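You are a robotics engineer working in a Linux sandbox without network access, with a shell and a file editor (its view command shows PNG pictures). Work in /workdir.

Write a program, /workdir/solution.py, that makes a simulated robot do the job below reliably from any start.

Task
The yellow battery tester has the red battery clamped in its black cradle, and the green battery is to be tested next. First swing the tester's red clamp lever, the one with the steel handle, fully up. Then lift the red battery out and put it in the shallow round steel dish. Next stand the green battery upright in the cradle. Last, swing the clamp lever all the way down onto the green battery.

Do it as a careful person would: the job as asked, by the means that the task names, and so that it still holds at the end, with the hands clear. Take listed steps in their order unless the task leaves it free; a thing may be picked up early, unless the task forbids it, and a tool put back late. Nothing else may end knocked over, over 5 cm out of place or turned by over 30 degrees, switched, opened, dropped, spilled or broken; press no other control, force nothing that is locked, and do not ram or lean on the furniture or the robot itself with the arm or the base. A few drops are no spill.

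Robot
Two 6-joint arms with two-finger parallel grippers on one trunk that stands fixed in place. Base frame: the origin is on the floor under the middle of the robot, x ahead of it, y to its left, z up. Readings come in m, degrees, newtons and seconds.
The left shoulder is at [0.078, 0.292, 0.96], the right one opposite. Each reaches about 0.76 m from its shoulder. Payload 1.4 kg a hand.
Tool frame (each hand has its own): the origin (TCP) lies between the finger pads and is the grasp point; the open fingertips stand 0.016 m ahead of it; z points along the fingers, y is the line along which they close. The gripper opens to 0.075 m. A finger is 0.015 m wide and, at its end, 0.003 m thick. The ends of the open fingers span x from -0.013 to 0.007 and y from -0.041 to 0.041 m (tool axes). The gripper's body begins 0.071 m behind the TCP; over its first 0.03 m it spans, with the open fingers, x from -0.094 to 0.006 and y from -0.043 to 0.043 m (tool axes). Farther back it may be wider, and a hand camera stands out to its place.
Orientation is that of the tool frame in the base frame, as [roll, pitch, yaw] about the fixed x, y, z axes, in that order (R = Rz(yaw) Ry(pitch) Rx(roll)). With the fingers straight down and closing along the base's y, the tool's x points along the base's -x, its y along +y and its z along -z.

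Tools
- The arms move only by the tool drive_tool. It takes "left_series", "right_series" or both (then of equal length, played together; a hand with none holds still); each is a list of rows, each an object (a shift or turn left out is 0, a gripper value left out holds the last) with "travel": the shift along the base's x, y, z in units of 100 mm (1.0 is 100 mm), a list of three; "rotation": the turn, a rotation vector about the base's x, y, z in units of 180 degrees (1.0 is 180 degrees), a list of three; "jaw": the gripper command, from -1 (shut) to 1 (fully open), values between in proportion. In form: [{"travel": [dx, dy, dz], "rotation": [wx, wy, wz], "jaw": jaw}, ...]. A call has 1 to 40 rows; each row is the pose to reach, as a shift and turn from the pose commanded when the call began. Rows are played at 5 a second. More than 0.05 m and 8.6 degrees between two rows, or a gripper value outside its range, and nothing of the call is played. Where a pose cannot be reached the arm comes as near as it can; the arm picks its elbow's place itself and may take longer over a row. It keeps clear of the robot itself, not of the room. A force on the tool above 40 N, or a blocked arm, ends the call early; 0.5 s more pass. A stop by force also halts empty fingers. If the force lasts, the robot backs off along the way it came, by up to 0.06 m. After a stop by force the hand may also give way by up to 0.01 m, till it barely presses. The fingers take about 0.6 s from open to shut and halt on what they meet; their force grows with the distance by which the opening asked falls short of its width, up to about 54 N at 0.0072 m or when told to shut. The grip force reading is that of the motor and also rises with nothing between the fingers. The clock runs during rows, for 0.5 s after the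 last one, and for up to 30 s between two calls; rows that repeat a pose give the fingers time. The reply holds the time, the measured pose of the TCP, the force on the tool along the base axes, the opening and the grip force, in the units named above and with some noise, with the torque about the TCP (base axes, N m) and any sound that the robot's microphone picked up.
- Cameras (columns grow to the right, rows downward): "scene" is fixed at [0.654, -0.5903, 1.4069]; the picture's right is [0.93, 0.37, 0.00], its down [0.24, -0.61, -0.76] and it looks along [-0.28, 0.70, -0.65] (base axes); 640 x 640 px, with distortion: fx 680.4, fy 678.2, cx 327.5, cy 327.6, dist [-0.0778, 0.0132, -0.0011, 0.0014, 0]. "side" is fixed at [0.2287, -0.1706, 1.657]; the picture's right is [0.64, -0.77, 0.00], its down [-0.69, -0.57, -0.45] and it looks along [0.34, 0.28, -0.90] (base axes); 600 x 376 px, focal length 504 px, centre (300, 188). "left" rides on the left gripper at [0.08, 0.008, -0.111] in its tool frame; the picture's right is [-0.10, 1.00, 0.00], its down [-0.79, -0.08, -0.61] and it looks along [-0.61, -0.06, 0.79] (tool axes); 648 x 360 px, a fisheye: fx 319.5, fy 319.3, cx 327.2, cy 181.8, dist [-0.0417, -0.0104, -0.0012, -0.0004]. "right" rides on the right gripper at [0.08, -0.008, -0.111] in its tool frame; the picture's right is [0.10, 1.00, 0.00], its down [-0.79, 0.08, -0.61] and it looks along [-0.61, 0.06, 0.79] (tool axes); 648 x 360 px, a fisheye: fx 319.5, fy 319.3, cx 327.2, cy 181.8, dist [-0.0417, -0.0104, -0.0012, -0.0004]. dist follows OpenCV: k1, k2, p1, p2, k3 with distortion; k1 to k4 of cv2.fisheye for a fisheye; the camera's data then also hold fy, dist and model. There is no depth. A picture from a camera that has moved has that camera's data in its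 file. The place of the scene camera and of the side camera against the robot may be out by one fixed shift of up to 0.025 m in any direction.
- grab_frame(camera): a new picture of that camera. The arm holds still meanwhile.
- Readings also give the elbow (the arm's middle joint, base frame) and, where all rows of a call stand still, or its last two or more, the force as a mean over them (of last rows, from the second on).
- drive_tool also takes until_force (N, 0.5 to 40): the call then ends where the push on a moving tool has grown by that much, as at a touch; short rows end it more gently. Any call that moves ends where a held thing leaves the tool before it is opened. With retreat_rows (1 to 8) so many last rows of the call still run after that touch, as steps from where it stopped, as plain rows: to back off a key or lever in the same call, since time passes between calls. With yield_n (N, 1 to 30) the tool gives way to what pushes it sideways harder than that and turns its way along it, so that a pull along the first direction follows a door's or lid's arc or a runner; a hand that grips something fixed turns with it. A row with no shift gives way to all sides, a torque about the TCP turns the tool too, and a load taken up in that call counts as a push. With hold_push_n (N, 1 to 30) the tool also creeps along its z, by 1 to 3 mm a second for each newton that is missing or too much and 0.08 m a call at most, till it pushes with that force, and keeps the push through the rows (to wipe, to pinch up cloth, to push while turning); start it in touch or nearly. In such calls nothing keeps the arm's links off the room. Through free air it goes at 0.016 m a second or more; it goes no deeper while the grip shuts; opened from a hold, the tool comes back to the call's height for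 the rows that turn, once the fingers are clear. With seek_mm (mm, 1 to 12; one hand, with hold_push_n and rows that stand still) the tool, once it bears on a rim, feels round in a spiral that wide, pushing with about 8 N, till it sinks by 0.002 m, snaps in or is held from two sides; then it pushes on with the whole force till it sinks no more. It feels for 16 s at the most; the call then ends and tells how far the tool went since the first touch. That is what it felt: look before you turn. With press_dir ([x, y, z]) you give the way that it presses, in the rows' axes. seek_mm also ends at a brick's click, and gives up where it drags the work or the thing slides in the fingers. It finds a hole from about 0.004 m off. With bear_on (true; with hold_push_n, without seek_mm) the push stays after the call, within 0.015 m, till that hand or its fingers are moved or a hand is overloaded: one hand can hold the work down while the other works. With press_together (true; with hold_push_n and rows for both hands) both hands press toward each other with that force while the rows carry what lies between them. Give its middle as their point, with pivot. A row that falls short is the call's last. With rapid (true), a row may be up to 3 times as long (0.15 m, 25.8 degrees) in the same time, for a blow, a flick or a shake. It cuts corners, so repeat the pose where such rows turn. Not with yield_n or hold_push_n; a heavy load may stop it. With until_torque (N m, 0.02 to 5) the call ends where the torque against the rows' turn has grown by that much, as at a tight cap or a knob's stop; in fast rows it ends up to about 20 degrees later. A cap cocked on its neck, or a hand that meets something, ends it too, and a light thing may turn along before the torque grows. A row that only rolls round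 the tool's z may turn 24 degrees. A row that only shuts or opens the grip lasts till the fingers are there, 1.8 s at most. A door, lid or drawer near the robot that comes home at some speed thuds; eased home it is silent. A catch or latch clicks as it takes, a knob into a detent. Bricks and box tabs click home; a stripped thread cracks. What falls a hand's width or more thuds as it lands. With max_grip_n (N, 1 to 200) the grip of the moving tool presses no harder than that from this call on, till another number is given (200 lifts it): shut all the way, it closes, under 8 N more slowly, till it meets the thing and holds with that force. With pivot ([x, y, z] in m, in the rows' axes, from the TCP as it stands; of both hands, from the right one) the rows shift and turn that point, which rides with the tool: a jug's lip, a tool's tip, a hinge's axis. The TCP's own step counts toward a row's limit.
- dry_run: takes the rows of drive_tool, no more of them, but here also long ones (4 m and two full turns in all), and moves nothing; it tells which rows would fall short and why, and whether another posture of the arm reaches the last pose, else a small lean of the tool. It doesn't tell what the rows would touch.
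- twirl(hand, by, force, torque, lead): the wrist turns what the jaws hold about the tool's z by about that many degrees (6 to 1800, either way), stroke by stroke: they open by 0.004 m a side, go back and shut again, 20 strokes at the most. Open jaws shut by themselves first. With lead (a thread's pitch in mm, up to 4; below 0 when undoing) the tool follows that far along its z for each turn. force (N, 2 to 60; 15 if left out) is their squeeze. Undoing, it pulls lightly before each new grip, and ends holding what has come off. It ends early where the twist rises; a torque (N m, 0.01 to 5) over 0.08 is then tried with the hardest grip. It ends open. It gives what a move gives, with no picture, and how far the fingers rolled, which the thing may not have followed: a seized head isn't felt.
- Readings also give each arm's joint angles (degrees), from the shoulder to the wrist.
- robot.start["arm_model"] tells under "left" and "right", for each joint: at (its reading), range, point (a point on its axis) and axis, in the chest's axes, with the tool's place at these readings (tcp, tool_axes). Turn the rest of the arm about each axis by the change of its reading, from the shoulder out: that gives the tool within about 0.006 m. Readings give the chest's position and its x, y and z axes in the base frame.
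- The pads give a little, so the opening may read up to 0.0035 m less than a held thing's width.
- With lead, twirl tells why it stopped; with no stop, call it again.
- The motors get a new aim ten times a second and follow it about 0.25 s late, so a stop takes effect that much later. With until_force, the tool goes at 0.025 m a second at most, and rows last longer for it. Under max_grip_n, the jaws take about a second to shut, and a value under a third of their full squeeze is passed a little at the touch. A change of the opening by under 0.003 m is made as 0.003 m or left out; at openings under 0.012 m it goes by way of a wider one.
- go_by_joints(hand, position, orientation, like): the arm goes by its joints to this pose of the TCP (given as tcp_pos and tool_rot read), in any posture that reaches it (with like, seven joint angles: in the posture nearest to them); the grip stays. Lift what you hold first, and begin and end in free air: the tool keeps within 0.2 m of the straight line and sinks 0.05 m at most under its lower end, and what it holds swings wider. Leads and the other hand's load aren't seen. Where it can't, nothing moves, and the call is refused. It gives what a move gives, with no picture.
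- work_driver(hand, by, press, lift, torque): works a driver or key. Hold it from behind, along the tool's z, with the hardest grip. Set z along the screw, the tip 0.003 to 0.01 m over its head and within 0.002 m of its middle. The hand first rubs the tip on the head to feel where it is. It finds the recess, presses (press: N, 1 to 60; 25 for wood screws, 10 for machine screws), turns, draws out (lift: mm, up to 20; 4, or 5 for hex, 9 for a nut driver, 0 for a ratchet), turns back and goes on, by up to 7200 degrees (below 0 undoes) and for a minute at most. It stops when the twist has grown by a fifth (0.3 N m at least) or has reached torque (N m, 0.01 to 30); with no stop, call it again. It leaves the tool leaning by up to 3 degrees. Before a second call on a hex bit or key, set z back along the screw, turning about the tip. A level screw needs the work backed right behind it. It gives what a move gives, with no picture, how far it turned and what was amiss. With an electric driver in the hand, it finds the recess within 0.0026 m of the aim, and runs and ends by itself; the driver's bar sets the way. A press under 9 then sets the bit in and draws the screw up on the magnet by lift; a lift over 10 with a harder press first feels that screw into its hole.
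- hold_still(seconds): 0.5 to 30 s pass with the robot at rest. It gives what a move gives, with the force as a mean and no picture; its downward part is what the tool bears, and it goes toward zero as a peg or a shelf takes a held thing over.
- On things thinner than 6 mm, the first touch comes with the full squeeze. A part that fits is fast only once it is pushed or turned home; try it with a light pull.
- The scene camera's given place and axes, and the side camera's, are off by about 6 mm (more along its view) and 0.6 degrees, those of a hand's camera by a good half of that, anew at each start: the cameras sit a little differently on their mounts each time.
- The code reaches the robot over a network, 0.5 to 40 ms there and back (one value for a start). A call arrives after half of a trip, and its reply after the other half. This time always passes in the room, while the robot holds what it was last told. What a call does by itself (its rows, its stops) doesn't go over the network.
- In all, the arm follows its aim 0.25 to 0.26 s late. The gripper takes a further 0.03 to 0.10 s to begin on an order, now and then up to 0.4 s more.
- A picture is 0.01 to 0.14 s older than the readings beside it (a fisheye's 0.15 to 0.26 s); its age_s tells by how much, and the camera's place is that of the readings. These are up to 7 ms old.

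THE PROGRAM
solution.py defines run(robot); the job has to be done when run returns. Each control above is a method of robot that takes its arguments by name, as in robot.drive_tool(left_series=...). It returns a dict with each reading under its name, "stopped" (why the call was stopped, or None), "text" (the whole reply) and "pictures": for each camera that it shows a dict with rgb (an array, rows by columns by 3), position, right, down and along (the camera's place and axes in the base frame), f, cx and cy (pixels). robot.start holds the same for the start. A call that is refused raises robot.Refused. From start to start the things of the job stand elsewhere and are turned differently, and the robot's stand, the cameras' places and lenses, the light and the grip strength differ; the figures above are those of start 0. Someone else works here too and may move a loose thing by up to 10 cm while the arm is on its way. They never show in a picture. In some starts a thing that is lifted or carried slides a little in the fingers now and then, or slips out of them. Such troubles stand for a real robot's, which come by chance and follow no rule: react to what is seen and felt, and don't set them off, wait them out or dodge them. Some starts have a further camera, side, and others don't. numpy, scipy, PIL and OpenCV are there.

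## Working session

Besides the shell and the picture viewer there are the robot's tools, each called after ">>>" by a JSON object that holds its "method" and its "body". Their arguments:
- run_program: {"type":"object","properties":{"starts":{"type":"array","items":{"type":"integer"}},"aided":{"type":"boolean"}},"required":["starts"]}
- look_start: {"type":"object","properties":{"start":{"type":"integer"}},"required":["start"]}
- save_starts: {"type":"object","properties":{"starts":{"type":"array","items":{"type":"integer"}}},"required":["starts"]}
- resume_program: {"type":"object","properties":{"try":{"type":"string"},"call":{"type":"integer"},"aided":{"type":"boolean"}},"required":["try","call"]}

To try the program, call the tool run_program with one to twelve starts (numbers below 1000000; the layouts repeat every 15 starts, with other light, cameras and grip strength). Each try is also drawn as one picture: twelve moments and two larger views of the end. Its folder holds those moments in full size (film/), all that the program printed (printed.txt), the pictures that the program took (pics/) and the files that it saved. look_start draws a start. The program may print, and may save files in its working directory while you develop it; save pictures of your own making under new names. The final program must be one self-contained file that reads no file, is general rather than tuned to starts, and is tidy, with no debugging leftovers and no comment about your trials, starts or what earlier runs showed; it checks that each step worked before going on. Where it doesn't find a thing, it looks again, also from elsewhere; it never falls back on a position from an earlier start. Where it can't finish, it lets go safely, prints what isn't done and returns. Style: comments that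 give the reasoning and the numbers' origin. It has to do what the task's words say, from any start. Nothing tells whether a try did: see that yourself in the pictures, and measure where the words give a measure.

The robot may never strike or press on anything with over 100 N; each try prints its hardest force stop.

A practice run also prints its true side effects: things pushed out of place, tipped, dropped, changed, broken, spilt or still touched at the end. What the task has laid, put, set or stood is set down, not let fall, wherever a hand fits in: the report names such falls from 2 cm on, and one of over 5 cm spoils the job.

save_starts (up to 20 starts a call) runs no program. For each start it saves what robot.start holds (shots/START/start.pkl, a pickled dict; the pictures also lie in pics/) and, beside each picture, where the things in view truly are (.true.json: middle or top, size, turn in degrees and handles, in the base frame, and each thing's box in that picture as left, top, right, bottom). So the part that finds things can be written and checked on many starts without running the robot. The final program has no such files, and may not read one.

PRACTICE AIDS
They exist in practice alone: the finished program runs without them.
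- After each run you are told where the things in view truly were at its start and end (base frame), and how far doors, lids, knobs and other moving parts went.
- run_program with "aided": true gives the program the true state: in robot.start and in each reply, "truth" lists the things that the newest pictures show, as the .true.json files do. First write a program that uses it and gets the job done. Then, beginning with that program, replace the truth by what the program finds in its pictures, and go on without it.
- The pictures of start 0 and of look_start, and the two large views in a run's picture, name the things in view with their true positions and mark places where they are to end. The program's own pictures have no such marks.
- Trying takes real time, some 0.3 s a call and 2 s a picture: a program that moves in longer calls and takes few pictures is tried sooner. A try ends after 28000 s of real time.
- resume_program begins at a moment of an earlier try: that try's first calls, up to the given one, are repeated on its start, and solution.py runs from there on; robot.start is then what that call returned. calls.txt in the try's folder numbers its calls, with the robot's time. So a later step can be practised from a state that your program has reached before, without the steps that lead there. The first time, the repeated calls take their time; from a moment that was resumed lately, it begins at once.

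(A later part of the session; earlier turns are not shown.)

```bash
cd /workdir && cat parts/70_job.py parts/95_dev.py
```

```text
# ---------------------------------------------------------------- the job

# Each hand waits beside the bench's near edge, out of the other's way and of the cameras' sight.
HOME = {"left": pose((0.25, 0.42, 1.03), aim(15, 20)), "right": pose((0.25, -0.42, 1.03), aim(15, -20))}
# Places (x, |y|, z, tilt, yaw) from which a hand's camera overlooks the bench.
LOOKOUTS = [(0.36, 0.2, 1.02, 15, -15), (0.5, 0.3, 1.02, 15, -45), (0.27, 0.1, 1.05, -10, 0)]

FINGERTIP = np.array([0.006, 0.0, 0.0165])  # the shut fingers' lowest corner when they lean
HOLD_SPOT = np.array([0.005, -0.105, 0.0222])  # free yellow top, 27 mm from the test button's middle
# Pinches: a point of the lever, and the point between the pads that takes it.
HANDLE = np.array([[-0.044, 0.0, 0.022], [-0.003, 0.0, 0.003]])
PLATE = np.array([[-0.043, 0.0, 0.001], [-0.002, 0.0, 0.007]])
LEVER_FREE = 14.0  # from here up the catch has let go, and fingers at the plate clear the battery
LEVER_SHUT = 1.2  # lying on a battery's nub


class Job:
    def __init__(self, robot):
        self.robot = robot
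        self.hands = self.left, self.right = Hand(robot, "left"), Hand(robot, "right")
        self.left.other, self.right.other = self.right, self.left
        self.bench = Bench(self.hands)
        self.cameras = {name: None for name in ("scene", "side") if name in robot.start["pictures"]}
        for hand in self.hands:
            hand.see(robot.start["pictures"][hand.side])

    # ------------------------------------------------------------ looking

    def fixed_view(self, name):
        view = View(self.robot.grab_frame(camera=name)["pictures"][name])
        view.name = name
        view.blockers = [(gripper(hand.opening) + HAND_BODY, hand.pose) for hand in self.hands]
        if self.cameras[name] is not None:
            view.T = self.cameras[name]
        return view

    def hand_view(self, hand):
        view = hand.see()
        view.name = hand.side
        view.blockers.append((gripper(hand.other.opening) + HAND_BODY, hand.other.pose))
        return view

    def sight(self, hand, needed=True):
        """Corrects a hand's pose by where its camera sees the tester; returns the corrected view."""
        bench, view = self.bench, self.hand_view(hand)
        slack = [0.01] * 3 + [3] * 3 if hand.located else [0.025] * 3 + [4] * 3
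        T, share, count = view.locate(TESTER, bench.tester, slack, bench.things("tester"), 40 if hand.located else 80)
        # A hand's error changes slowly; a bigger jump means that the tester has been moved.
        if share < 0.5 or count < 40 or apart(T[:3, 3], bench.tester[:3, 3]) > (0.025 if hand.located else 0.06):
            if needed:
                raise Trouble(f"the {hand.side} camera doesn't see the tester where it was")
            return view
        fix = bench.tester @ inv(T)
        hand.correct(fix @ hand.pose)
        view.T, view.blockers[0] = fix @ view.T, (view.blockers[0][0], hand.pose)
        return view

    def all_views(self):
        """The fixed cameras first, then the hands' cameras from one lookout after another."""
        for name in self.cameras:
            yield self.fixed_view(name)
        for x, y, z, tilt, yaw in LOOKOUTS:
            for hand, side in ((self.left, 1), (self.right, -1)):
                if not hand.carrying and not (hand.other.carrying and hand.other.position[1] * side > -0.1):
                    self.travel(hand, pose((x, side * y, z), aim(tilt, side * yaw)), WIDEST)
                    view = self.hand_view(hand) if self.bench.tester is None else self.sight(hand, needed=False)
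                    self.park(hand)
                    yield view

    def survey(self):
        """Finds everything anew; later views are taken only while something is missing or doubtful."""
        bench, taken, more = self.bench, [], self.all_views()

        def search(finder, *args, sure=0.0):
            best = None
            for i in range(len(self.cameras) + 2 * len(LOOKOUTS)):
                taken.extend(islice(more, i + 1 - len(taken)) if i >= len(taken) else [])
                found = finder(taken[i], *args) if i < len(taken) else None
                best = max(filter(None, (best, found)), key=lambda find: find[1], default=None)
                if best and best[1] > sure - 0.04 * i:
                    break
            return best and best[0]

        tester = search(self.spot_tester)
        if tester is None:
            raise Trouble("the tester isn't to be seen")
        bench.move_tester(tester)
        if any(T is None for T in self.cameras.values()):
            taken.extend(islice(more, max(0, len(self.cameras) - len(taken))))
            for view in taken:
                self.register(view)
        angle = search(self.spot_lever)
        if angle is None:
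            raise Trouble("the lever isn't to be seen")
        bench.angle = angle
        for paint in bench.cells:
            if all(hand.carrying != paint for hand in self.hands):
                bench.cells[paint] = search(self.spot_cell, paint, sure=0.7)
        bench.dish = search(self.spot_dish, sure=0.58)

    def spot_tester(self, view):
        bench = self.bench
        if view.fisheye:
            slack = [0.03, 0.03, 0.012, 3, 3, 20]
        elif self.cameras[view.name] is None:
            slack = [0.03, 0.03, 0.02, 0.7, 0.7, 20]
        else:
            slack = [0.03, 0.03, 0.001, 0.2, 0.2, 20]
        found = None
        if bench.tester is not None:
            T, share, count = view.locate(TESTER, bench.tester, slack, bench.things("tester"), 20)
            found = (T, count) if share > 0.8 and count > 50 else None
        seated = "red" if bench.tester is None else next(filter(bench.seated, bench.cells), None)
        found = found or find_tester(view, bench.angle, seated, slack)
        if found and self.cameras.get(view.name) is None:
            view.T = upright(found[0]) @ inv(found[0]) @ view.T
        return found and (upright(found[0]), found[1])

    def register(self, view):
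        """A fixed camera's stated place is out by up to 3 cm: the tester, once found, gives the true one."""
        bench = self.bench
        if view.name in self.cameras and self.cameras[view.name] is None:
            T, share, count = view.locate(TESTER, bench.tester, [0.03] * 3 + [0.7] * 3, bench.things("tester"))
            if share > 0.7 and count > 40:
                view.T = self.cameras[view.name] = bench.tester @ inv(T) @ view.T

    def spot_lever(self, view):
        return find_lever(view, self.bench.tester, self.bench.things("lever"))

    def spot_cell(self, view, paint):
        """Looks for a battery in the cradle, and else anywhere; where it was before counts for more."""
        bench, others = self.bench, self.bench.things(paint)
        found = fit_cell(view, paint, seat(bench.tester), others, 0.002, 1.0, 4)
        if found and apart(found[0][:3, 3], bench.tester[:3, 3]) < 0.007:
            return found[0], found[1] + 0.2
        candidates = [(T, merit + 0.06 * (lean(T) < 20)) for T, merit in find_cells(view, paint, others)]
        found = bench.cells[paint] is not None and fit_cell(view, paint, bench.cells[paint], others, 0.004, 2.0, 6)
        if found:
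            candidates.append((found[0], found[1] + 0.15))
        found = max(candidates, key=lambda fit: fit[1], default=None)
        return found and (bench.grounded(view, found[0]), found[1])

    def spot_dish(self, view):
        """Other edges on the bench score up to 0.48 as a ring; less will do where the dish was before."""
        place, score = find_dish(view, self.bench.things())
        if place is not None and self.bench.dish is not None and apart(place, self.bench.dish) < 0.01:
            score += 0.15
        return (place, score) if score > 0.5 else None

    # ------------------------------------------------------------ getting about

    def ways(self, hand, target):
        """Lists of waypoints to a pose, from the low and short ones to the high ones."""
        start = hand.pose

        def raised(T, height, slant=0.0):
            rise = max(BENCH + height - T[2, 3], 0)
            return shifted(T, rise * (UP - slant * T[:3, 2] * (1, 1, 0)))

        if hand.carrying:
            half = spin(gap(start, target)[1] / 2) @ start[:3, :3]
            front = apply(self.bench.tester, [(-0.07, -0.04, 0), (-0.1, -0.08, 0), (-0.07, 0.04, 0)])
            for height in (max(start[2, 3], target[2, 3]) - BENCH, 0.13, 0.2):
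                up, over = raised(start, height), raised(target, height)
                yield [up, over, target]
                for via in front:
                    yield [up, pose((*via[:2], up[2, 3]), half), over, target]
            return
        if apart(start[:3, 3], target[:3, 3]) < 0.13:
            yield [target]
        # Over longer ways an empty hand stays above the tallest tools about, which aren't modelled.
        for height in (0.16, 0.22):
            for slant in (0.5, 0.0, 1.2):
                up, over = raised(start, height, slant), raised(target, height, slant)
                yield [up, over, target]
                yield [up, *hand.sweep(up, over), target]

    def travel(self, hand, target, opening=None):
        """Takes a hand to a pose by the first way that it reaches and that clears the known things."""
        bench, start = self.bench, hand.pose
        solids = hand_solids(max(hand.opening, opening or 0))
        if hand.carrying:
            solids = solids + [Solid("plain", apply(hand.cell, CELL[hand.carrying][0].corners[::3]))]
        obstacles = bench.obstacles()
        room = min(0.012, clearance(solids, [start, target], obstacles) - 0.002)
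        options = [(way, between(start, way, 0.012)) for way in self.ways(hand, target)]
        if hand.carrying:  # should it slip, it mustn't land on the test button
            button = apply(bench.tester, BUTTON)
            options.sort(key=lambda option: min(apart(T[:3, 3], button) for T in option[1]) < 0.04)
        for way, poses in options:
            spare = hand.spare([start] + poses)
            if spare[1:].min() > min(spare[0], 1) - 1 and clearance(solids, poses, obstacles) > room:
                return hand.go(*way, within=0.008, step=0.015 if hand.carrying else 0.03, opening=opening)
        raise Trouble(f"the {hand.side} hand finds no clear way")

    def park(self, hand):
        if np.linalg.norm(hand.position - HOME[hand.side][:3, 3]) > 0.04:
            self.travel(hand, HOME[hand.side])

    def withdraw(self):
        """Lets go of whatever isn't being carried and gets both hands clear of the things."""
        for hand in self.hands:
            if hand.gripping and not hand.carrying:
                hand.release()
            if hand.position[2] < BENCH + 0.16 and self.bench.tester is not None:
                near = clearance(hand_solids(hand.opening), [hand.pose], self.bench.obstacles()) < 0.015
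                hand.relax()
                if near:
                    lifted = shifted(hand.pose, 0.012 * UP)
                    hand.move(lifted, shifted(lifted, 0.018 * UP) if hand.carrying else backed(lifted, 0.04), step=0.01)
        for hand in self.hands:
            if not hand.carrying:
                self.park(hand)

    # ------------------------------------------------------------ the lever

    def on_lever(self, pinch, angle, tilt):
        tester = self.bench.tester
        return with_point(tester[:3, :3] @ aim(tilt, 0), pinch[1], apply(lever_pose(tester, angle), pinch[0]))

    def best_tilt(self, hand, tilts, poses):
        """The first of these tilts at which the arm reaches the poses with ease, else the best."""
        return max(tilts, key=lambda tilt: min(hand.spare(poses(tilt)).min(), 5))

    def hold_tester(self, force=9.0):
        """The tester is lighter than its catch is stiff, so the right hand's fingertips press it down."""
        hand, tester = self.right, self.bench.tester
        spot = apply(tester, HOLD_SPOT)

        def touch(tilt):
            return with_point(tester[:3, :3] @ aim(tilt, 45), FINGERTIP, spot)

        def lookout(tilt):
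            return shifted(backed(touch(tilt), 0.05), 0.05 * UP)

        tilt = self.best_tilt(hand, (45, 50, 38, 54, 30), lambda tilt: [touch(tilt), lookout(tilt)])
        if not hand.located:
            self.travel(hand, shifted(backed(lookout(tilt), 0.03), 0.02 * UP), WIDEST)
            self.sight(hand)
        self.travel(hand, lookout(tilt), WIDEST)
        self.sight(hand)
        hand.go(shifted(touch(tilt), 0.03 * UP), opening=0.0, within=0.004)
        self.sight(hand)
        hand.go(shifted(touch(tilt), 0.006 * UP), step=0.008)
        self.sight(hand)
        hand.move(shifted(touch(tilt), -0.002 * UP), step=0.004, touching=True)
        hand.move(shifted(touch(tilt), min(hand.position[2] - touch(tilt)[2, 3], 0) * UP), push=-force * UP)
        if np.linalg.norm(apply(hand.pose, FINGERTIP) - spot) > 0.01:
            raise Trouble("the fingertips didn't stay on the tester")

    def face_lever(self):
        """Brings the left hand in front of the lever and measures the lever's angle from there."""
        hand, tester = self.left, self.bench.tester

        def lookout(tilt):
            return tester @ pose((-0.075, 0, 0.155), aim(tilt, 0))

        tilt = self.best_tilt(hand, (35, 42, 50, 25), lambda tilt: [lookout(tilt)])
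        if not hand.located:
            self.travel(hand, shifted(backed(lookout(tilt), 0.03), 0.01 * UP), WIDEST)
            self.sight(hand)
        self.travel(hand, lookout(tilt), WIDEST)
        self.sight(hand)

    def pinch_lever(self, pinch, tilt, force, widths):
        hand, target = self.left, self.on_lever(pinch, self.bench.angle, tilt)
        hand.go(backed(target, 0.035), within=0.004, opening=0.036)
        self.sight(hand, needed=False)
        hand.go(backed(target, 0.012), step=0.008)
        self.sight(hand, needed=False)
        hand.go(target, step=0.005, within=0.0015)
        if not widths[0] < hand.grip(force) < widths[1]:
            raise Trouble(f"the fingers shut to {hand.opening * 1000:.0f} mm, which isn't the lever's width")

    def leave_lever(self):
        hand = self.left
        hand.release()
        hand.move(backed(hand.pose, 0.035))
        self.face_lever()
        self.measure_lever()

    def measure_lever(self):
        """From the side if a camera sees it so; from the front, angles near the upright look alike."""
        for view in (lambda: self.fixed_view("scene"), lambda: self.hand_view(self.right), lambda: self.sight(self.left)):
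            found = self.spot_lever(view())
            if found:
                self.bench.angle = found[0]
                return
        raise Trouble("the lever isn't to be seen")

    def work_catch(self, way):
        """Holds the handle hard and turns it about the hinge, out of the catch (+1) or into it (-1).

        The joints are soft, so each step that the catch resists winds the arm up a little more.
< truncated lines 297-311 >
...ver()

    def swing(self, to):
        """Leads the plate round by its sides, in a grip so light that it pivots between the pads."""
        hand, bench = self.left, self.bench
        angles = np.linspace(bench.angle, to, int(abs(to - bench.angle) / 6) + 2)[1:]
        tilt = self.best_tilt(hand, (55, 60, 48), lambda tilt: [self.on_lever(PLATE, a, tilt) for a in angles])
        self.pinch_lever(PLATE, tilt, 4, (0.012, 0.022))
        for leg in np.array_split(angles, len(angles) // 3 + 1):  # slowly, or the hinge drags the tester along
            hand.move(*[self.on_lever(PLATE, angle, tilt) for angle in leg], step=0.002, touching=True)
        bench.angle = min(to, LEVER_UP)
        self.leave_lever()

    def raise_lever(self):
        bench = self.bench
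        self.face_lever()
        self.hold_tester()
        for _ in range(5):
            if bench.angle < LEVER_FREE - 4:
                self.work_catch(+1)
            elif bench.angle < LEVER_UP - 3:
                self.swing(LEVER_UP + 4)

    def lower_lever(self):
        bench = self.bench
        self.face_lever()
        self.hold_tester()
        for _ in range(5):
            if bench.angle > LEVER_FREE + 12:
                self.swing(LEVER_FREE + 2)
            elif bench.angle > LEVER_SHUT + 1.5:
                self.work_catch(-1)

    # ------------------------------------------------------------ the batteries

    def goal(self, paint):
        return self.bench.dish + DISH_FLOOR * UP if paint == "red" else apply(self.bench.tester, CRADLE_FLOOR * UP)

    def headings(self, hand, place):
        """Yaws for a hand at a place, the most natural first."""
        natural = bearing(place - hand.arm.points[0])
        return [natural + turned for turned in (0, 15, -15, 30, -30, 45, -45)]

    def ease(self, hand, T, obstacles, opening, rise):
        """From 0 to 1: how freely a hand gets to a pose, both from behind and from above; below 0 it doesn't."""
        poses = [T, backed(T, 0.03), backed(T, 0.06), shifted(T, rise * UP)]
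        spare = hand.spare(poses).min() / 8
        if spare < 0:
            return spare
        return min(spare, 1, (clearance(hand_solids(opening), poses, obstacles, BENCH - 0.008) - 0.003) / 0.009)

    def best_rest(self, hand, cell, place, standing, obstacles):
        """The easiest pose at which to set down a battery held so: (ease, pose)."""
        best = (-np.inf, None)
        for yaw in self.headings(hand, place):
            T = rest_pose(cell, place, yaw, standing)
            ease = self.ease(hand, T, obstacles, 0.06, 0.025)
            if ease > best[0] + 0.05:
                best = (ease, T)
            if ease > 0.95:
                break
        return best

    def choose_grip(self, paint):
        """The hand, tilt and yaw with which a standing battery is best taken and brought to its goal."""
        T, obstacles = self.bench.cells[paint], self.bench.obstacles(paint)
        best = (0.0, None)
        for tilt in (45, 50, 38, 54, 30, 20):
            for hand in sorted(self.hands, key=lambda hand: apart(hand.arm.points[0], T[:3, 3])):
                held = inv(grip_pose(T, tilt, 0)) @ T
                there = self.best_rest(hand, held, self.goal(paint), True, obstacles)[0]
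                for yaw in self.headings(hand, T[:3, 3]):
                    if there > best[0] + 0.05:
                        ease = min(there, self.ease(hand, grip_pose(T, tilt, yaw), obstacles, 0.065, 0.03))
                        if ease > best[0] + 0.05:
                            best = (ease, (hand, tilt, yaw))
        if best[1] is None:
            raise Trouble(f"no hand can bring the {paint} battery to its place")
        return best[1]

    def track_cell(self, hand, paint, shift):
        """Sees from close by where a loose battery is."""
        bench = self.bench
        view = self.sight(hand, needed=bench.seated(paint))
        found = fit_cell(view, paint, bench.cells[paint], bench.things(paint), shift)
        if not found or np.linalg.norm(gap(found[0], bench.cells[paint])[0]) > 3 * shift:
            raise Trouble(f"the {paint} battery isn't where it was")
        bench.cells[paint] = found[0]

    def check_grip(self, hand, at_tester=False):
        """Sees how the battery sits in the jaws, since it may slide."""
        paint, view = hand.carrying, self.sight(hand, at_tester)
        found = fit_cell(view, paint, hand.pose @ hand.cell, self.bench.things(paint), 0.005, 5.0)
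        if found:
            hand.cell = inv(hand.pose) @ found[0]
        return view

    def pick(self, paint):
        bench = self.bench
        hand, tilt, yaw = self.choose_grip(paint)

        def target():
            return grip_pose(bench.cells[paint], tilt, yaw)

        self.travel(hand, backed(target(), 0.06), WIDEST)
        self.track_cell(hand, paint, 0.012)
        hand.go(backed(target(), 0.03), within=0.003, opening=0.065)
        self.track_cell(hand, paint, 0.005)
        hand.go(target(), step=0.008)
        self.track_cell(hand, paint, 0.004)
        hand.go(target(), step=0.004, within=0.003)
        if not 1.6 * CELL_RADIUS < hand.grip() < 2.3 * CELL_RADIUS:
            raise Trouble(f"the fingers shut to {hand.opening * 1000:.0f} mm, which isn't a battery's width")
        hand.cell, hand.carrying = inv(hand.pose) @ bench.cells[paint], paint
        hand.cell[1, 3] = 0  # the jaws centre it
        lifted = shifted(hand.pose, 0.026 * UP)
        hand.move(hand.pose, push=CELL_WEIGHT * UP)
        hand.go(lifted, step=0.005, within=0.004)
        self.check_grip(hand)
        return hand

    def lower(self, hand, rest, beyond):
        """Lowers the battery in small steps till it is borne; returns how far above `rest` that was.

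        The force reading is too coarse for this, but the soft arm simply stays behind its command:
        10 mm of that is about the battery's weight.
        """
        short = 0.0
        while short < 0.01 and hand.position[2] > rest[2, 3] - beyond:
            height = hand.position[2] - 0.004
            hand.move(shifted(rest, (height - rest[2, 3]) * UP), step=0.004, touching=True)
            missed = hand.position[2] - height
            short = short + missed if missed > 0.0025 else 0.0
        return hand.position[2] - rest[2, 3]

    def let_stand(self, hand):
        paint = hand.carrying
        self.bench.cells[paint] = self.bench.cell(paint)
        hand.release()
        hand.move(backed(hand.pose, 0.05), step=0.01)

    def plan_rest(self, hand):
        ease, rest = self.best_rest(hand, hand.cell, self.goal(hand.carrying), True, self.bench.obstacles())
        if ease < 0:
            raise Trouble(f"the {hand.side} hand can't reach the {hand.carrying} battery's place")
        return rest

    def put_in_dish(self, hand):
        bench = self.bench
        rest = self.plan_rest(hand)
        self.travel(hand, shifted(rest, (DISH_HEIGHT + 0.012) * UP))
        self.check_grip(hand)
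        find_dish(self.fixed_view("scene"), bench.things()); find_dish(self.hand_view(hand), bench.things())
        rest = self.plan_rest(hand)
        hand.go(shifted(rest, 0.015 * UP), step=0.008, within=0.005)
        self.lower(hand, rest, 0.015)
        self.let_stand(hand)

    def put_in_cradle(self, hand):
        bench, hover = self.bench, CRADLE_RIM - CRADLE_FLOOR + 0.008
        rest = self.plan_rest(hand)
        yaw = bearing(rest[:3, 1]) - 90
        self.travel(hand, shifted(rest, (hover + 0.01) * UP))
        for _ in range(4):
            self.check_grip(hand, True)
            rest = rest_pose(hand.cell, self.goal("green"), yaw, True)
            foot = apply(bench.cell("green"), -CELL_LENGTH / 2 * UP)
            if apart(foot, self.goal("green")) < 0.002 and hand.position[2] < rest[2, 3] + hover + 0.004:
                break
            hand.go(shifted(rest, hover * UP), step=0.004, within=0.002)
        if self.lower(hand, rest, 0.008) > 0.007:
            raise Trouble("the green battery stopped on the cradle's rim")
        self.let_stand(hand)

    def bring(self, paint):
        bench = self.bench
        if bench.cell(paint) is None or (paint == "red" and bench.dish is None):
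            raise Trouble(f"the {paint} battery or its place isn't to be seen")
        hand = next((hand for hand in self.hands if hand.carrying == paint), None) or self.pick(paint)
        (self.put_in_dish if paint == "red" else self.put_in_cradle)(hand)

    # ------------------------------------------------------------ the whole

    def to_do(self):
        """The steps that the last survey shows to be left, in their order."""
        bench, steps = self.bench, []
        if not bench.seated("green") and bench.angle < LEVER_UP - 5:
            steps.append(("swing the lever up", self.raise_lever))
        if not bench.in_dish("red"):
            steps.append(("put the red battery in the dish", lambda: self.bring("red")))
        if not bench.seated("green"):
            steps.append(("stand the green battery in the cradle", lambda: self.bring("green")))
        if not bench.seated("green") or bench.angle > LEVER_SHUT + 2.5:
            steps.append(("swing the lever down", self.lower_lever))
        return steps

    def work(self):
        for _ in range(10):
            try:
                self.withdraw()
                self.survey()
                steps = self.to_do()
                if not steps:
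                    print("Done.")
                    return
                print("Step:", steps[0][0])
                steps[0][1]()
            except (Trouble, self.robot.Refused) as trouble:
                print("Trouble:", trouble)


def grip_pose(cell, tilt, yaw):
    """A standing battery is held 13 mm above its middle: it hangs steady, and the fingertips clear the cradle."""
    return pose(cell[:3, 3] + 0.013 * UP, aim(tilt, yaw))


def run(robot):
    Job(robot).work()


# ---- DEV ONLY
import pickle, time, traceback
np.set_printoptions(suppress=True, precision=1, linewidth=200)
LOG = []
def log(*a):
    LOG.append(' '.join(str(x) for x in a))
class Spy:
    def __init__(s, r): s.r = r; s.start = r.start; s.Refused = r.Refused; s.n = 0; s.truth = {}; s.t = 0; s.keep(r.start); s.calls = []
    def keep(s, o):
        for t in o.get('truth', []) or []:
            s.truth[t['name'] + str(t.get('id', ''))] = t
        s.last = o.get('truth', []) or []
    def __getattr__(s, n):
        def f(**k):
            o = getattr(s.r, n)(**k); s.n += 1; s.keep(o); s.t = o.get('time', s.t)
            if n != 'grab_frame':
                s.calls.append((s.n, k, {a: b for a, b in o.items() if a not in ('pictures', 'truth')}))
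                for l in o['text'].split('\n'):
                    if l.strip() and not l.startswith(('left_', 'right_', 'chest', 'time', 'left joints', 'right joints', 'stops so far')): log('      !', l[:160])
            return o
        return f
def tstr(r):
    out = ''
    for t in r.last:
        if t['name'] == 'battery tester contact arm': out += ' LEV %s' % t.get('now')
        if t['name'] == 'battery tester': out += ' TES %s %s t%s' % (t['centre'], t.get('yaw'), t.get('tilt'))
        if t['name'] == 'torch battery': out += ' B%s t%s' % (t['centre'], t.get('tilt'))
    return out
def mm(v): return (1000 * np.asarray(v)).round(1)
def wrapm(cls, name, after=None, before=None):
    f = getattr(cls, name)
    def g(self, *a, **k):
        if before: before(self, *a, **k)
        r = f(self, *a, **k)
        if after: after(self, r, *a, **k)
        return r
    setattr(cls, name, g)
JOB = [None]
def rel(p):
    t = JOB[0].bench.tester
    return mm(apply(inv(t), p)) if t is not None else mm(p)
def a_move(h, r, *w, **k):
    d, rot = gap(h.pose, w[-1])
    log('   %d t%.0f %s move' % (h.robot.n, h.robot.t, h.side[0]), rel(h.position), 'err', mm(-d), np.degrees(-rot).round(1), 'F', h.value('ft_force').round(), 'My %.2f' % h.value('ft_torque')[1], 'op %.1f' % (1000 * h.opening), 'str', np.degrees(h.strain).round(1) if h.strain.any() else '')
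wrapm(Hand, 'move', a_move)
wrapm(Hand, 'grip', lambda h, r, *a: log('   %d grip %.1f F %s' % (h.robot.n, 1000 * r, h.value('grip_force'))))
_loc = View.locate
def loc(v, solids, guess, *a, **k):
    r = _loc(v, solids, guess, *a, **k)
    if VERB[0]:
        d, w = gap(guess, r[0])
        log('     %d %s loc %s' % (JOB[0].robot.n, getattr(v, 'name', ''), 'tester' if solids is TESTER else solids[0].paint), 'sh %.2f n %d' % r[1:], 'd', mm(d), np.degrees(w).round(1), tstr(JOB[0].robot) if solids is TESTER else '')
    VIEWS.append((JOB[0].robot.n, getattr(v, 'name', ''), v.T.copy(), 'tester' if solids is TESTER else solids[0].paint, r[0], guess))
    return r
VERB = [True]; VIEWS = []
View.locate = loc
_fc = find_cells
def find_cells(view, paint, others):
    VERB[0] = False; r = _fc(view, paint, others); VERB[0] = True
    log('     find_cells', view.name, paint, [(rel(T[:3, 3]), round(T[2, 2], 2), round(m, 2)) for T, m in r]); return r
_fd = find_dish
def find_dish(view, *a, **k):
    r = _fd(view, *a, **k); log('     %d dish' % JOB[0].robot.n, view.name, r[0] is not None and rel(r[0]), '%.2f' % r[1]); return r
_fl = find_lever
def find_lever(view, *a):
    r = _fl(view, *a); log('     %d lever' % JOB[0].robot.n, view.name, r and np.round(r, 2).tolist(), tstr(JOB[0].robot)); return r
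def a_survey(j, r):
    b = j.bench
    log('SURVEY %d tester' % j.robot.n, mm(b.tester[:3, 3]), '%.1f' % bearing(b.tester[:3, 0]), 'lev %.1f' % b.angle, {p: (None if b.cell(p) is None else (rel(b.cell(p)[:3, 3]), round(lean(b.cell(p))))) for p in b.cells}, 'dish', b.dish is not None and rel(b.dish), 'cpu %.0f' % time.process_time())
wrapm(Job, 'survey', a_survey)
for _n in ('hold_tester', 'face_lever', 'pinch_lever', 'leave_lever', 'work_catch', 'swing', 'pick', 'lower', 'let_stand', 'put_in_dish', 'put_in_cradle', 'withdraw'):
    wrapm(Job, _n, before=lambda j, *a, _n=_n, **k: log(' >', _n, [x for x in a if isinstance(x, (int, float, str))]))
wrapm(Job, 'choose_grip', lambda j, r, *a: log(' grip chosen', r[0].side, r[1:]))
wrapm(Job, 'check_grip', lambda j, r, h, *a: log('     held', mm(h.cell[:3, 3]), 'axis', h.cell[:3, 2].round(3).tolist(), 'foot', rel(apply(h.pose @ h.cell, -CELL_LENGTH / 2 * UP)), 'lean %.1f' % lean(h.pose @ h.cell)))
def a_meas(j, r):
    keep = j.bench.angle
    for v in (j.hand_view(j.right), j.hand_view(j.left)): j.spot_lever(v)
    j.bench.angle = keep
wrapm(Job, 'measure_lever', a_meas)
_print = print
def print(*a):
    log('##', *a); _print(JOB[0].robot.n, *a)
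def run(robot):
    robot = Spy(robot); job = JOB[0] = Job.__new__(Job)
    try:
        job.__init__(robot); job.work()
    except Exception:
        log(traceback.format_exc()); _print(traceback.format_exc())
    open('log.txt', 'w').write('\n'.join(LOG) + '\n'); pickle.dump(VIEWS, open('views.pkl', 'wb'))
    pickle.dump(({a: b for a, b in robot.start.items() if a != 'pictures'}, robot.calls), open('calls.pkl', 'wb'))
```

```bash
cd /workdir && sed -n 290,316p parts/70_job.py; cat exp/e3.py; cat lv.sh; cat t_plan.py; cat dev.py; cat catch.py
```

```text
                return
        raise Trouble("the lever isn't to be seen")

    def work_catch(self, way):
        """Holds the handle hard and turns it about the hinge, out of the catch (+1) or into it (-1).

        The joints are soft, so each step that the catch resists winds the arm up a little more.
        """
        hand, bench = self.left, self.bench
        level = self.best_tilt(hand, (60, 54, 48), lambda tilt: [
            self.on_lever(HANDLE, angle, tilt - angle) for angle in (0, 25)])
        self.pinch_lever(HANDLE, level - bench.angle, 200, (0.003, 0.011))
        hinge = lever_pose(bench.tester, 0)
        start, begun = hand.pose, bench.angle
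        for _ in range(8):
            angle = begun + np.degrees(gap(start, hand.pose)[1] @ hinge[:3, 1])
            if angle > LEVER_FREE + 2 if way > 0 else angle < LEVER_SHUT - 3:
                break
            hand.move(hinge @ pose(rotation=turn("y", angle - begun + 5 * way)) @ inv(hinge) @ start,
                      step=0.003, touching=True)
            bench.angle = max(angle + 5 * way, LEVER_SHUT)
        self.leave_lever()

    def swing(self, to):
        """Leads the plate round by its sides, in a grip so light that it pivots between the pads."""
        hand, bench = self.left, self.bench
        angles = np.linspace(bench.angle, to, int(abs(to - bench.angle) / 6) + 2)[1:]
HOLD_SPOT=np.array([-0.018,-0.106,0.0222])
def work(j):
    j.withdraw(); j.survey(); b=j.bench; j.face_lever()
    h=j.left
    T=lever_pose(b.tester,1.2)@pose((-.029,0,.016),aim(70,-72))
    far=b.tester@pose((-.02,.07,.17),aim(40,-60))
    j.travel(h,far,WIDEST); j.sight(h)
    j.hold_tester(10)
    h.go(shifted(backed(T,.05),.02*UP),within=.004); j.sight(h,False)
    h.go(backed(T,.03),within=.003,opening=.062); j.sight(h,False)
    h.go(T,step=.005,within=.002); j.sight(h,False); h.grip()
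    start=h.pose; h.lag*=0
    def look():
        out=''
        for c in ('scene','left'):
            j.robot.grab_frame(camera=c); out+=' |'+c[:2]+tstr(j.robot)
        log('      ',j.robot.n,out,'R',h.reply['right_tcp_pos'])
    look()
    for k in range(1,10):
        h.move(h.pose,push=np.zeros(3),twist=b.tester[:3,1]*.15*k); look()
        if [t for t in j.robot.truth.values() if 'contact arm' in t['name']][0]['now']>4: break
    h.release(); look()
Job.work=work
# sh lv.sh RUN FROM TO : compact lever-phase log
python - "$@" <<'P'
import sys,re
run,a,b=sys.argv[1],int(sys.argv[2]),int(sys.argv[3]);n=0;last=''
for l in open(f'/workdir/runs/{run}/log.txt'):
    l=l.rstrip();m=re.match(r'\s*(?:SURVEY )?(\d+) ',l)
    if m:n=int(m.group(1))
    if not a<=n<=b: continue
    l=re.sub(r' B\[.*','',l); l=re.sub(r'\s+',' ',l)
    if 'lever right None' in l or 'face_lever' in l or 'leave_lever' in l: continue
    m=re.search(r' TES.*',l)
    if m:
        if m.group(0)==last: l=l[:m.start()]
        last=m.group(0)
    if ' move ' in l and len(sys.argv)<5:
        if 'op 74' in l or 'op 75' in l or 'op 35' in l or 'op 36' in l: continue
    print(l[:190])
P
# planning test with an ideal arm and ideal sight
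from dev import *
import time,copy
class Rb:
    Refused=KeyError
def fake(s,move=None,seed=0,lying=None):
    rb=Rb();rb.start=pickle.load(open(f'shots/{s}/start.pkl','rb'));tr=truth(s);rng=np.random.default_rng(seed)
    Hand.see=lambda *a:None
    j=Job(rb);b=j.bench;c=tr['battery tester cradle'];j.trace=[]
    b.tester=pose((c[0],c[1],BENCH));b.angle=1.2;b.cells={'red':seat(b.tester),'green':cell_pose(np.r_[tr['green'][:2],BENCH+CELL_LENGTH/2],UP)};b.dish=np.r_[tr['steel parts dish'][:2],BENCH]
    if move:
        for _ in range(200):
            a=rng.uniform(0,6.28);d=rng.uniform(.04,.1)*np.array([np.cos(a),np.sin(a),0])
            g=b.cells['green'][:3,3]+d*(move=='green');di=b.dish+d*(move=='dish');T=shifted(b.tester,d*(move=='tester'))
            dist=lambda p:TESTER[0].distance(apply(inv(T),[[p[0],p[1],BENCH+.01]]))[0]
            if dist(g)>.03 and dist(di)>.07 and apart(g,di)>.09 and di[0]>.27 and g[0]>.25: break
        b.move_tester(T);b.cells['green'][:3,3]=g;b.dish=di
    for h in j.hands:
        h.reply=dict(rb.start);h.located=True
        def mv(*w,h=h,step=.015,touching=False,push=None,opening=None):
            ps=between(h.pose,w,step);sp=h.spare([h.pose]+ps)
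            if sp[1:].min()<min(sp[0],0)-1.5: raise Trouble('cannot reach')
            j.trace.append((h.side,sp.min()))
            T=w[-1].copy()
            if h.carrying and touching: T[2,3]=max(T[2,3],h.floor)
            h.reply[h.side+'_tcp_pos']=T[:3,3];h.reply[h.side+'_tool_rot']=Rotation.from_matrix(T[:3,:3]).as_euler('xyz',degrees=True)
            if opening is not None:h.reply[h.side+'_opening']=opening
        def snd(steps,opening=None,h=h,**k):
            if opening is not None:h.reply[h.side+'_opening']=opening if opening>0 else j.width
        h.move=mv;h.send=snd
    j.survey=lambda:None;j.sight=lambda *a,**k:None;j.measure_lever=lambda:None;j.check_grip=lambda *a:None
    def tc(*a): j.width=.032;return True
    j.track_cell=tc;j.track_dish=lambda *a:True
    pl=j.pinch_lever
    def p2(p,*a): j.width=.007 if p is HANDLE else .0177;pl(p,*a)
    j.pinch_lever=p2
    lo=j.lower
    def l2(h,rest,*a): h.floor=rest[2,3];return lo(h,rest,*a)
    j.lower=l2
    j.fixed_view=j.hand_view=lambda *a:None
    cg=j.choose_grip
    def c2(*a):
        r=cg(*a);j.said.append('%s%d/%d'%(r[0].side[0],r[1],r[2]));return r
    j.choose_grip=c2;j.said=[]
    return j
find_dish=lambda *a:None
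import dev;dev.find_dish=find_dish
if __name__=='__main__':
  move=sys.argv[1] if sys.argv[1]!='-' else None
  for s in range(15):
   for seed in range(int(sys.argv[2])):
    j=fake(s,move,seed+100*s);t0=time.time();b=j.bench;out=[]
    dev.print=lambda *a:out.append(' '.join(map(str,a)))
    where=' T %s G %s D %s'%(b.tester[:2,3].round(2),(b.cells['green']-b.tester)[:2,3].round(2),b.dish[:2].round(2))
    j.work()
    bad=[o for o in out if not o.startswith(('Step','Done'))]
    if bad or not move: print(s,seed,where,j.said[:3],'minspare %.0f'%min(t[1] for t in j.trace),out[out.index(bad[0])-1] if bad else '',bad[:1],len(bad),out[-1],'%.0fs'%(time.time()-t0),flush=True)
import glob,json,pickle,sys,os
for f in sorted(glob.glob('/workdir/parts/[0-8]*.py')): exec(compile(open(f).read(),f,'exec'))
np.set_printoptions(precision=4,suppress=True,linewidth=170)
def loadpic(path):
    p=json.load(open(path+'.json'));p['rgb']=cv2.imread(path+'.png')[:,:,::-1].copy();return p
def truth(s):
    T={}
    for f in glob.glob(f'/workdir/shots/{s%15}/pics/*.true.json'):
        for t in json.load(open(f))['things']:
            n=t['name']
            if n=='torch battery': n='red' if t['centre'][2]>0.82 else 'green'
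            T[n]=np.array(t.get('centre',t.get('top')))
    return T
def draw(v,items,z=3,crop=None,flip=None,edges=False):
    im=cv2.resize(np.clip(v.rgb,0,255).astype(np.uint8)[:,:,::-1],None,fx=z,fy=z,interpolation=cv2.INTER_CUBIC)
    allp=[]
    for k,(solids,T) in enumerate(items):
        if edges:
            P,N,C=v.edges(solids,T,items[:k]+items[k+1:]); px=v.project(apply(T,P)) if len(P) else np.zeros((0,2))
        else:
            px=[v.outline(s,T,2.5) for s in solids]; px=np.vstack([l[3] for l in px if l is not None]+[np.zeros((0,2))])
        allp.append(px)
        for p in px: cv2.circle(im,tuple(((p+.5)*z-.5).round().astype(int).tolist()),1,[(255,255,0),(255,0,255),(0,255,0)][k%3],-1)
    if crop=='auto':
        a=np.vstack(allp);c=(a.min(0)+a.max(0))/2;h=(a.max(0)-a.min(0)).max()/2+8;crop=(c[0]-h,c[1]-h,c[0]+h,c[1]+h)
    if crop is not None:
        x0,y0,x1,y1=[int(c*z) for c in crop];im=cv2.copyMakeBorder(im,900,900,900,900,cv2.BORDER_CONSTANT)[y0+900:y1+900,x0+900:x1+900]
    return im[::-1,::-1] if (v.fisheye if flip is None else flip) else im
def sheet(ims,cols,size,name='v/a.png',labels=None):
    ims=[np.ascontiguousarray(cv2.resize(i,size,interpolation=cv2.INTER_AREA)) for i in ims]
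    if labels:
        for i,l in zip(ims,labels): cv2.putText(i,str(l),(4,16),0,0.55,(0,0,0),3);cv2.putText(i,str(l),(4,16),0,0.55,(0,255,255),1)
    while len(ims)%cols: ims.append(np.zeros_like(ims[0]))
    cv2.imwrite('/workdir/'+name,np.vstack([np.hstack(ims[i:i+cols]) for i in range(0,len(ims),cols)]))
import sys,re
for run in sys.argv[1:]:
    print('==',run);on=0
    for l in open(f'/workdir/runs/{run}/log.txt'):
        l=re.sub(r'\s+',' ',l.rstrip())
        if '> work_catch' in l: on=1;row=[l.split()[-1]]
        elif on==1 and ' move ' in l: at=re.search(r'move (\[.*?\])',l).group(1)
        elif on==1 and ' grip ' in l: on=2;row.append(l.split()[0]+' '+at+' g'+l.split()[-1])
        elif on==2 and '> leave' in l: on=3
        elif on==2 and ' move ' in l:
            p=re.search(r'move \[(.*?)\]',l).group(1).split();F=re.search(r'F \[(.*?)\]',l).group(1).split()
            row.append('(%s,%s F%s%s M%s)'%(p[0],p[2],F[0],F[2],re.search(r'My (\S+)',l).group(1)))
        elif on==3 and 'LEV' in l: on=0;print(*row,'->',re.search(r'LEV \S+',l).group(0))
```

View /workdir/start0/pics/000_scene.png

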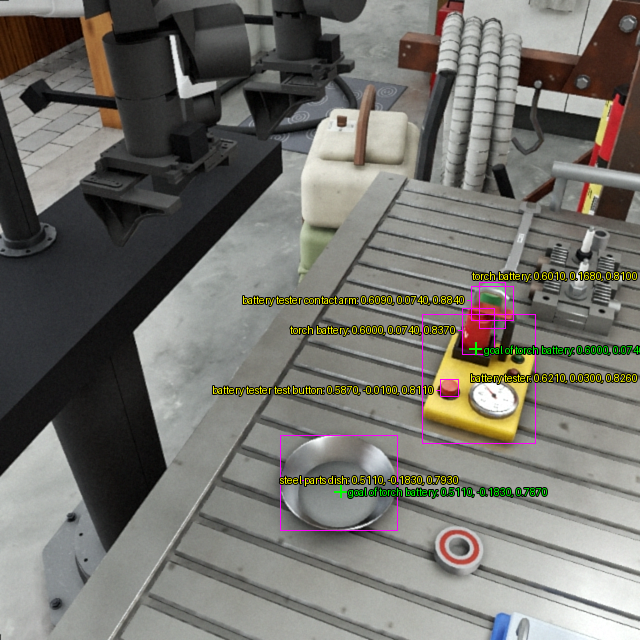

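```bash
cd /workdir && ls runs/013_start0 runs/013_start0/film runs/010_start0; cat runs/013_start0/log.txt | tail -50 | cut -c1-260; cat shots/0/pics/*scene*.true.json | head -120
```

```text
runs/010_start0:
calls.pkl
calls.txt
film
film.png
log.txt
pics
printed.txt
solution.py
views.pkl

runs/013_start0:
calls.pkl
calls.txt
film
film.png
log.txt
pics
printed.txt
solution.py
views.pkl

runs/013_start0/film:
00_0s.png
01_7s.png
02_19s.png
03_25s.png
04_37s.png
05_48s.png
06_50s.png
07_52s.png
08_54s.png
09_55s.png
10_57s.png
11_61s.png
     8 left loc tester sh 0.89 n 243 d [-0.9  1.8  1.2] [-0.2  0.1  0.4]  LEV 1.2 B[0.6, 0.074, 0.837] t0 B[0.601, 0.168, 0.81] t0 TES [0.621, 0.03, 0.826] -90.0 t0
   9 t19 l move [-19.1  70.2 172.2] err [0.9 0.1 2.2] [ 0.1 -0.5  0.2] F [-0. -2.  1.] My 0.05 op 75.1 str 
     10 left loc tester sh 0.86 n 168 d [-10.3 -19.5   6.6] [-4.1  2.5 -0.1]  LEV 1.2 B[0.6, 0.074, 0.837] t0 B[0.601, 0.168, 0.81] t0 TES [0.621, 0.03, 0.826] -90.0 t0
 > hold_tester [10]
   11 t24 r move [ -63.7 -151.4  166.1] err [-0.4 -0.2  1.4] [-0.1 -0.   0.2] F [-4. -1. -1.] My 0.07 op 75.1 str 
     12 right loc tester sh 0.92 n 169 d [  5.2  -4.9 -10.1] [-1.1  0.5  2.7]  LEV 1.2 B[0.6, 0.074, 0.837] t0 B[0.601, 0.168, 0.81] t0 TES [0.621, 0.03, 0.826] -90.0 t0
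   13 t25 r move [ -48.8 -135.7  123.5] err [-0.6  0.6  0.1] [ 0.2 -0.2 -0.2] F [-4. -1.  0.] My 0.06 op 75.1 str 
     14 right loc tester sh 0.93 n 232 d [ 1.9 -1.8  0.7] [-0.  -0.1 -0.6]  LEV 1.2 B[0.6, 0.074, 0.837] t0 B[0.601, 0.168, 0.81] t0 TES [0.621, 0.03, 0.826] -90.0 t0
   15 t27 r move [ -24.3 -111.7   68.4] err [-1.1 -0.5  0.3] [0.1 0.3 0.1] F [-4. -3.  1.] My 0.06 op 0.0 str 
     16 right loc tester sh 0.94 n 270 d [-2.4  3.2  0.9] [-0.1 -0.   0.2]  LEV 1.2 B[0.6, 0.074, 0.837] t0 B[0.601, 0.168, 0.81] t0 TES [0.621, 0.03, 0.826] -90.0 t0
   17 t29 r move [ -24.5 -112.9   42.4] err [-1.2 -1.7 -1.7] [-0.2  0.3 -0.4] F [ 1. -1.  2.] My 0.05 op 0.0 str 
   18 t30 r move [ -24.8 -111.    42.4] err [-1.5  0.2 -1.7] [-0.3  0.2  0.1] F [-4. -2.  1.] My -0.03 op 0.0 str 
   19 t30 r move [ -20.  -110.5   47.1] err [3.3 0.7 3. ] [ 0.4 -0.7  0. ] F [ 2.  2. -0.] My 0.06 op 0.0 str 
   20 t31 r move [ -25.3 -111.8   41.3] err [-2.  -0.6 -2.8] [-0.4  0.2 -0.1] F [ 1.  0. -1.] My -0.08 op 0.0 str 
   21 t32 r move [ -23.8 -112.2   43.4] err [-0.5 -1.  -0.7] [0.  0.4 0. ] F [-1.  0. -1.] My -0.01 op 0.0 str 
     22 right loc tester sh 0.87 n 205 d [2.8 0.3 0.1] [ 0.4 -0.1  0.2]  LEV 1.2 B[0.6, 0.074, 0.837] t0 B[0.601, 0.168, 0.81] t0 TES [0.621, 0.03, 0.826] -90.0 t0
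   23 t34 r move [ -20.6 -109.5   39.4] err [2.6 1.8 3.3] [ 0.1 -0.6 -0.1] F [-2. -0.  2.] My 0.10 op 0.0 str [-0.1  0.   0.   0.  -0.3 -0. ]
   24 t37 r move [ -22.8 -110.9   36.8] err [ 0.4  0.4 -1.3] [-0.  -0.3  0.2] F [3. 1. 9.] My -0.08 op 0.0 str [0.  4.  2.6 7.3 1.4 0. ]
   25 t39 l move [ -6.9  44.8 145.1] err [-1.1  0.2 -2.9] [0.2 0.6 0.2] F [-1.  0.  2.] My 0.02 op 75.1 str 
     26 left loc tester sh 0.00 n 0 d [0. 0. 0.] [0. 0. 0.]  LEV 1.2 B[0.6, 0.074, 0.837] t0 B[0.601, 0.168, 0.81] t0 TES [0.621, 0.03, 0.826] -90.0 t0
   27 t41 l move [ -1.4  28.2 118.3] err [-1.2  1.4 -2.8] [ 0.2  0.8 -0. ] F [-2. -0.  2.] My 0.04 op 61.9 str 
   28 t42 l move [  1.   27.  119.1] err [ 1.2  0.2 -2. ] [-0.1 -0.1  0.2] F [ 3.  0. -2.] My 0.04 op 61.9 str 
     29 left loc tester sh 0.97 n 29 d [ 1.1 -0.8  3.4] [-0.9 -0.2  1.4]  LEV 1.2 B[0.6, 0.074, 0.837] t0 B[0.601, 0.168, 0.81] t0 TES [0.621, 0.03, 0.826] -90.0 t0
   30 t44 l move [ 10.    1.  113.9] err [1.7 1.  3.3] [-0.1 -0.6  0.1] F [-6.  1.  1.] My 0.03 op 61.9 str 
   31 t45 l move [  7.1   0.8 107.9] err [-1.2  0.8 -2.7] [0.2 0.6 0. ] F [-0.  1.  2.] My 0.02 op 61.9 str 
   32 t46 l move [  7.7   0.1 108.5] err [-0.6  0.1 -2.1] [-0.1  0.3  0. ] F [ 0. -1. -2.] My -0.04 op 61.9 str 
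   33 t46 l move [  9.4   0.  111.9] err [ 1.1 -0.   1.3] [ 0.2 -0.5 -0.3] F [-3.  1. -0.] My 0.03 op 61.9 str 
     34 left loc tester sh 0.94 n 30 d [ 1.  -4.7  0.7] [-0.8  0.7  1.3]  LEV 1.2 B[0.6, 0.074, 0.837] t0 B[0.601, 0.168, 0.81] t0 TES [0.621, 0.03, 0.826] -90.0 t0
   35 grip 39.4 F 53.4
       37  |sc LEV 1.2 B[0.599, 0.074, 0.837] t0 B[0.601, 0.168, 0.81] t0 TES [0.62, 0.03, 0.826] -90.0 t0 |le LEV 1.2 B[0.599, 0.074, 0.837] t0 B[0.601, 0.168, 0.81] t0 TES [0.62, 0.03, 0.826] -90.0 t0 R [0.5834, -0.0348, 0.8113]
   38 t49 l move [ 10.   -0.1 112.8] err [-0.2 -0.  -0.1] [-0.1  0.2 -0.1] F [1. 0. 0.] My -0.12 op 39.4 str [ 0.   0.1  0.1  0.8 -0.1  0.8]
       40  |sc LEV 1.2 B[0.599, 0.074, 0.837] t0 B[0.601, 0.168, 0.81] t0 TES [0.62, 0.03, 0.826] -90.0 t0 |le LEV 1.2 B[0.599, 0.074, 0.837] t0 B[0.601, 0.168, 0.81] t0 TES [0.62, 0.03, 0.826] -90.0 t0 R [0.5833, -0.0348, 0.8113]
   41 t50 l move [  9.9   0.  112.7] err [-0.1  0.1 -0.1] [0.1 0.1 0.2] F [ 3. -1.  0.] My -0.20 op 39.4 str [ 0.   0.2  0.2  1.7 -0.2  1.5]
       43  |sc LEV 1.2 B[0.599, 0.074, 0.837] t0 B[0.601, 0.168, 0.81] t0 TES [0.62, 0.03, 0.826] -90.0 t0 |le LEV 1.2 B[0.599, 0.074, 0.837] t0 B[0.601, 0.168, 0.81] t0 TES [0.62, 0.03, 0.826] -90.0 t0 R [0.5833, -0.0348, 0.8113]
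   44 t51 l move [  9.5   0.4 112.4] err [-0.4  0.4 -0.3] [0.  0.6 0.6] F [ 3. -1.  1.] My -0.24 op 39.1 str [ 0.   0.3  0.3  2.5 -0.3  2.3]
       46  |sc LEV 1.2 B[0.599, 0.074, 0.837] t0 B[0.601, 0.168, 0.81] t0 TES [0.62, 0.03, 0.826] -90.0 t0 |le LEV 1.2 B[0.599, 0.074, 0.837] t0 B[0.601, 0.168, 0.81] t0 TES [0.62, 0.03, 0.826] -90.0 t0 R [0.5833, -0.0348, 0.8113]
   47 t52 l move [  9.2   0.6 112.5] err [-0.3  0.2  0.1] [-0.1  0.4  0.2] F [ 6. -0. -0.] My -0.25 op 39.1 str [ 0.   0.4  0.4  3.4 -0.4  3.1]
       49  |sc LEV 1.3 B[0.599, 0.074, 0.837] t0 B[0.601, 0.168, 0.81] t0 TES [0.62, 0.03, 0.826] -90.0 t0 |le LEV 1.3 B[0.599, 0.074, 0.837] t0 B[0.601, 0.168, 0.81] t0 TES [0.62, 0.03, 0.826] -90.0 t0 R [0.5833, -0.0349, 0.8113]
   50 t53 l move [  9.    0.7 112.2] err [-0.2  0.1 -0.3] [-0.   0.3  0.2] F [ 6. -1.  0.] My -0.38 op 39.1 str [ 0.   0.5  0.5  4.2 -0.5  3.8]
       52  |sc LEV 1.3 B[0.599, 0.074, 0.837] t0 B[0.601, 0.168, 0.81] t0 TES [0.62, 0.03, 0.826] -90.0 t0 |le LEV 1.3 B[0.599, 0.074, 0.837] t0 B[0.601, 0.168, 0.81] t0 TES [0.62, 0.03, 0.826] -90.0 t0 R [0.5833, -0.0349, 0.8113]
   53 t54 l move [  8.6   0.4 112.2] err [-0.4 -0.3 -0. ] [-0.1  0.2  0.1] F [ 8. -0. -1.] My -0.40 op 39.1 str [ 0.   0.6  0.6  5.1 -0.6  4.6]
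       55  |sc LEV 1.3 B[0.599, 0.074, 0.837] t0 B[0.601, 0.168, 0.81] t0 TES [0.62, 0.03, 0.826] -90.0 t0 |le LEV 1.3 B[0.599, 0.074, 0.837] t0 B[0.601, 0.168, 0.81] t0 TES [0.62, 0.03, 0.826] -90.0 t0 R [0.5833, -0.0349, 0.8113]
   56 t55 l move [  8.6   0.7 112.1] err [-0.   0.3 -0.1] [0.2 0.3 0.1] F [ 3. -1. -0.] My -0.57 op 39.1 str [ 0.   0.7  0.7  5.9 -0.7  5.4]
       58  |sc LEV 1.4 B[0.599, 0.074, 0.837] t0 B[0.601, 0.168, 0.81] t0 TES [0.62, 0.03, 0.826] -90.0 t0 |le LEV 1.4 B[0.599, 0.074, 0.837] t0 B[0.601, 0.168, 0.81] t0 TES [0.62, 0.03, 0.826] -90.0 t0 R [0.5833, -0.0349, 0.8114]
   59 t56 l move [  8.3   0.6 112.1] err [-0.3 -0.1 -0. ] [-0.   0.4  0.3] F [ 7. -1.  1.] My -0.61 op 38.8 str [ 0.   0.8  0.8  6.8 -0.8  6.1]
       61  |sc LEV 1.5 B[0.599, 0.074, 0.837] t0 B[0.601, 0.168, 0.81] t0 TES [0.62, 0.03, 0.826] -90.0 t0 |le LEV 1.5 B[0.599, 0.074, 0.837] t0 B[0.601, 0.168, 0.81] t0 TES [0.62, 0.03, 0.826] -90.0 t0 R [0.5832, -0.0349, 0.8114]
   62 t57 l move [  7.5   1.3 111.8] err [-0.8  0.7 -0.3] [0.  0.5 0.3] F [-1. -2.  0.] My -0.59 op 38.8 str [ 0.   0.9  0.9  7.5 -0.9  6.8]
       64  |sc LEV 1.7 B[0.598, 0.074, 0.837] t0 B[0.601, 0.168, 0.81] t0 TES [0.619, 0.03, 0.826] -90.0 t0 |le LEV 1.7 B[0.598, 0.074, 0.837] t0 B[0.601, 0.168, 0.81] t0 TES [0.619, 0.03, 0.826] -90.0 t0 R [0.5832, -0.0349, 0.8113]
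   65 t59 l move [  9.4   1.1 112.6] err [ 1.9 -0.2  0.8] [ 0.3 -1.4 -0.6] F [ 3. -1. -0.] My 0.19 op 38.8 str 
       68  |sc LEV 1.2 B[0.599, 0.075, 0.837] t0 B[0.601, 0.168, 0.81] t0 TES [0.62, 0.03, 0.826] -90.0 t0 |le LEV 1.2 B[0.599, 0.075, 0.837] t0 B[0.601, 0.168, 0.81] t0 TES [0.62, 0.03, 0.826] -90.0 t0 R [0.5831, -0.035, 0.8113]
{"time_s": 0.0, "things": [{"name": "battery tester contact arm", "centre": [0.609, 0.074, 0.884], "handles": [[0.608, 0.074, 0.904]], "moves": "turns", "axis": [0.0, 1.0, 0.0], "pivot": [0.637, 0.074, 0.874], "now": 1.2, "shut_open": [0.0, 100.0], "box": [471, 286, 513, 320]}, {"name": "torch battery", "centre": [0.6, 0.074, 0.837], "size": [0.031, 0.031, 0.06], "yaw": -90.0, "tilt": 0, "foot_top_z": [0.807, 0.867], "box": [462, 308, 494, 354]}, {"name": "steel parts dish", "centre": [0.511, -0.183, 0.793], "size": [0.124, 0.121, 0.027], "yaw": -167.0, "tilt": 0, "foot_top_z": [0.78, 0.807], "box": [280, 435, 397, 530]}, {"name": "torch battery", "centre": [0.601, 0.168, 0.81], "size": [0.031, 0.031, 0.06], "yaw": -99.0, "tilt": 0, "foot_top_z": [0.78, 0.84], "box": [479, 282, 505, 328]}, {"name": "battery tester cradle", "top": [0.6, 0.074, 0.807], "size": [0.038, 0.038], "yaw": -90.0}, {"name": "battery tester test button", "centre": [0.587, -0.01, 0.811], "handles": [[0.587, -0.01, 0.817]], "moves": "slides", "axis": [0.0, 0.0, -1.0], "now": -0.0, "shut_open": [0.0, 0.005], "box": [440, 379, 458, 396]}, {"name": "battery tester", "centre": [0.621, 0.03, 0.826], "size": [0.15, 0.11, 0.092], "yaw": -90.0, "tilt": 0, "foot_top_z": [0.78, 0.872], "box": [422, 314, 535, 443]}]}
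```

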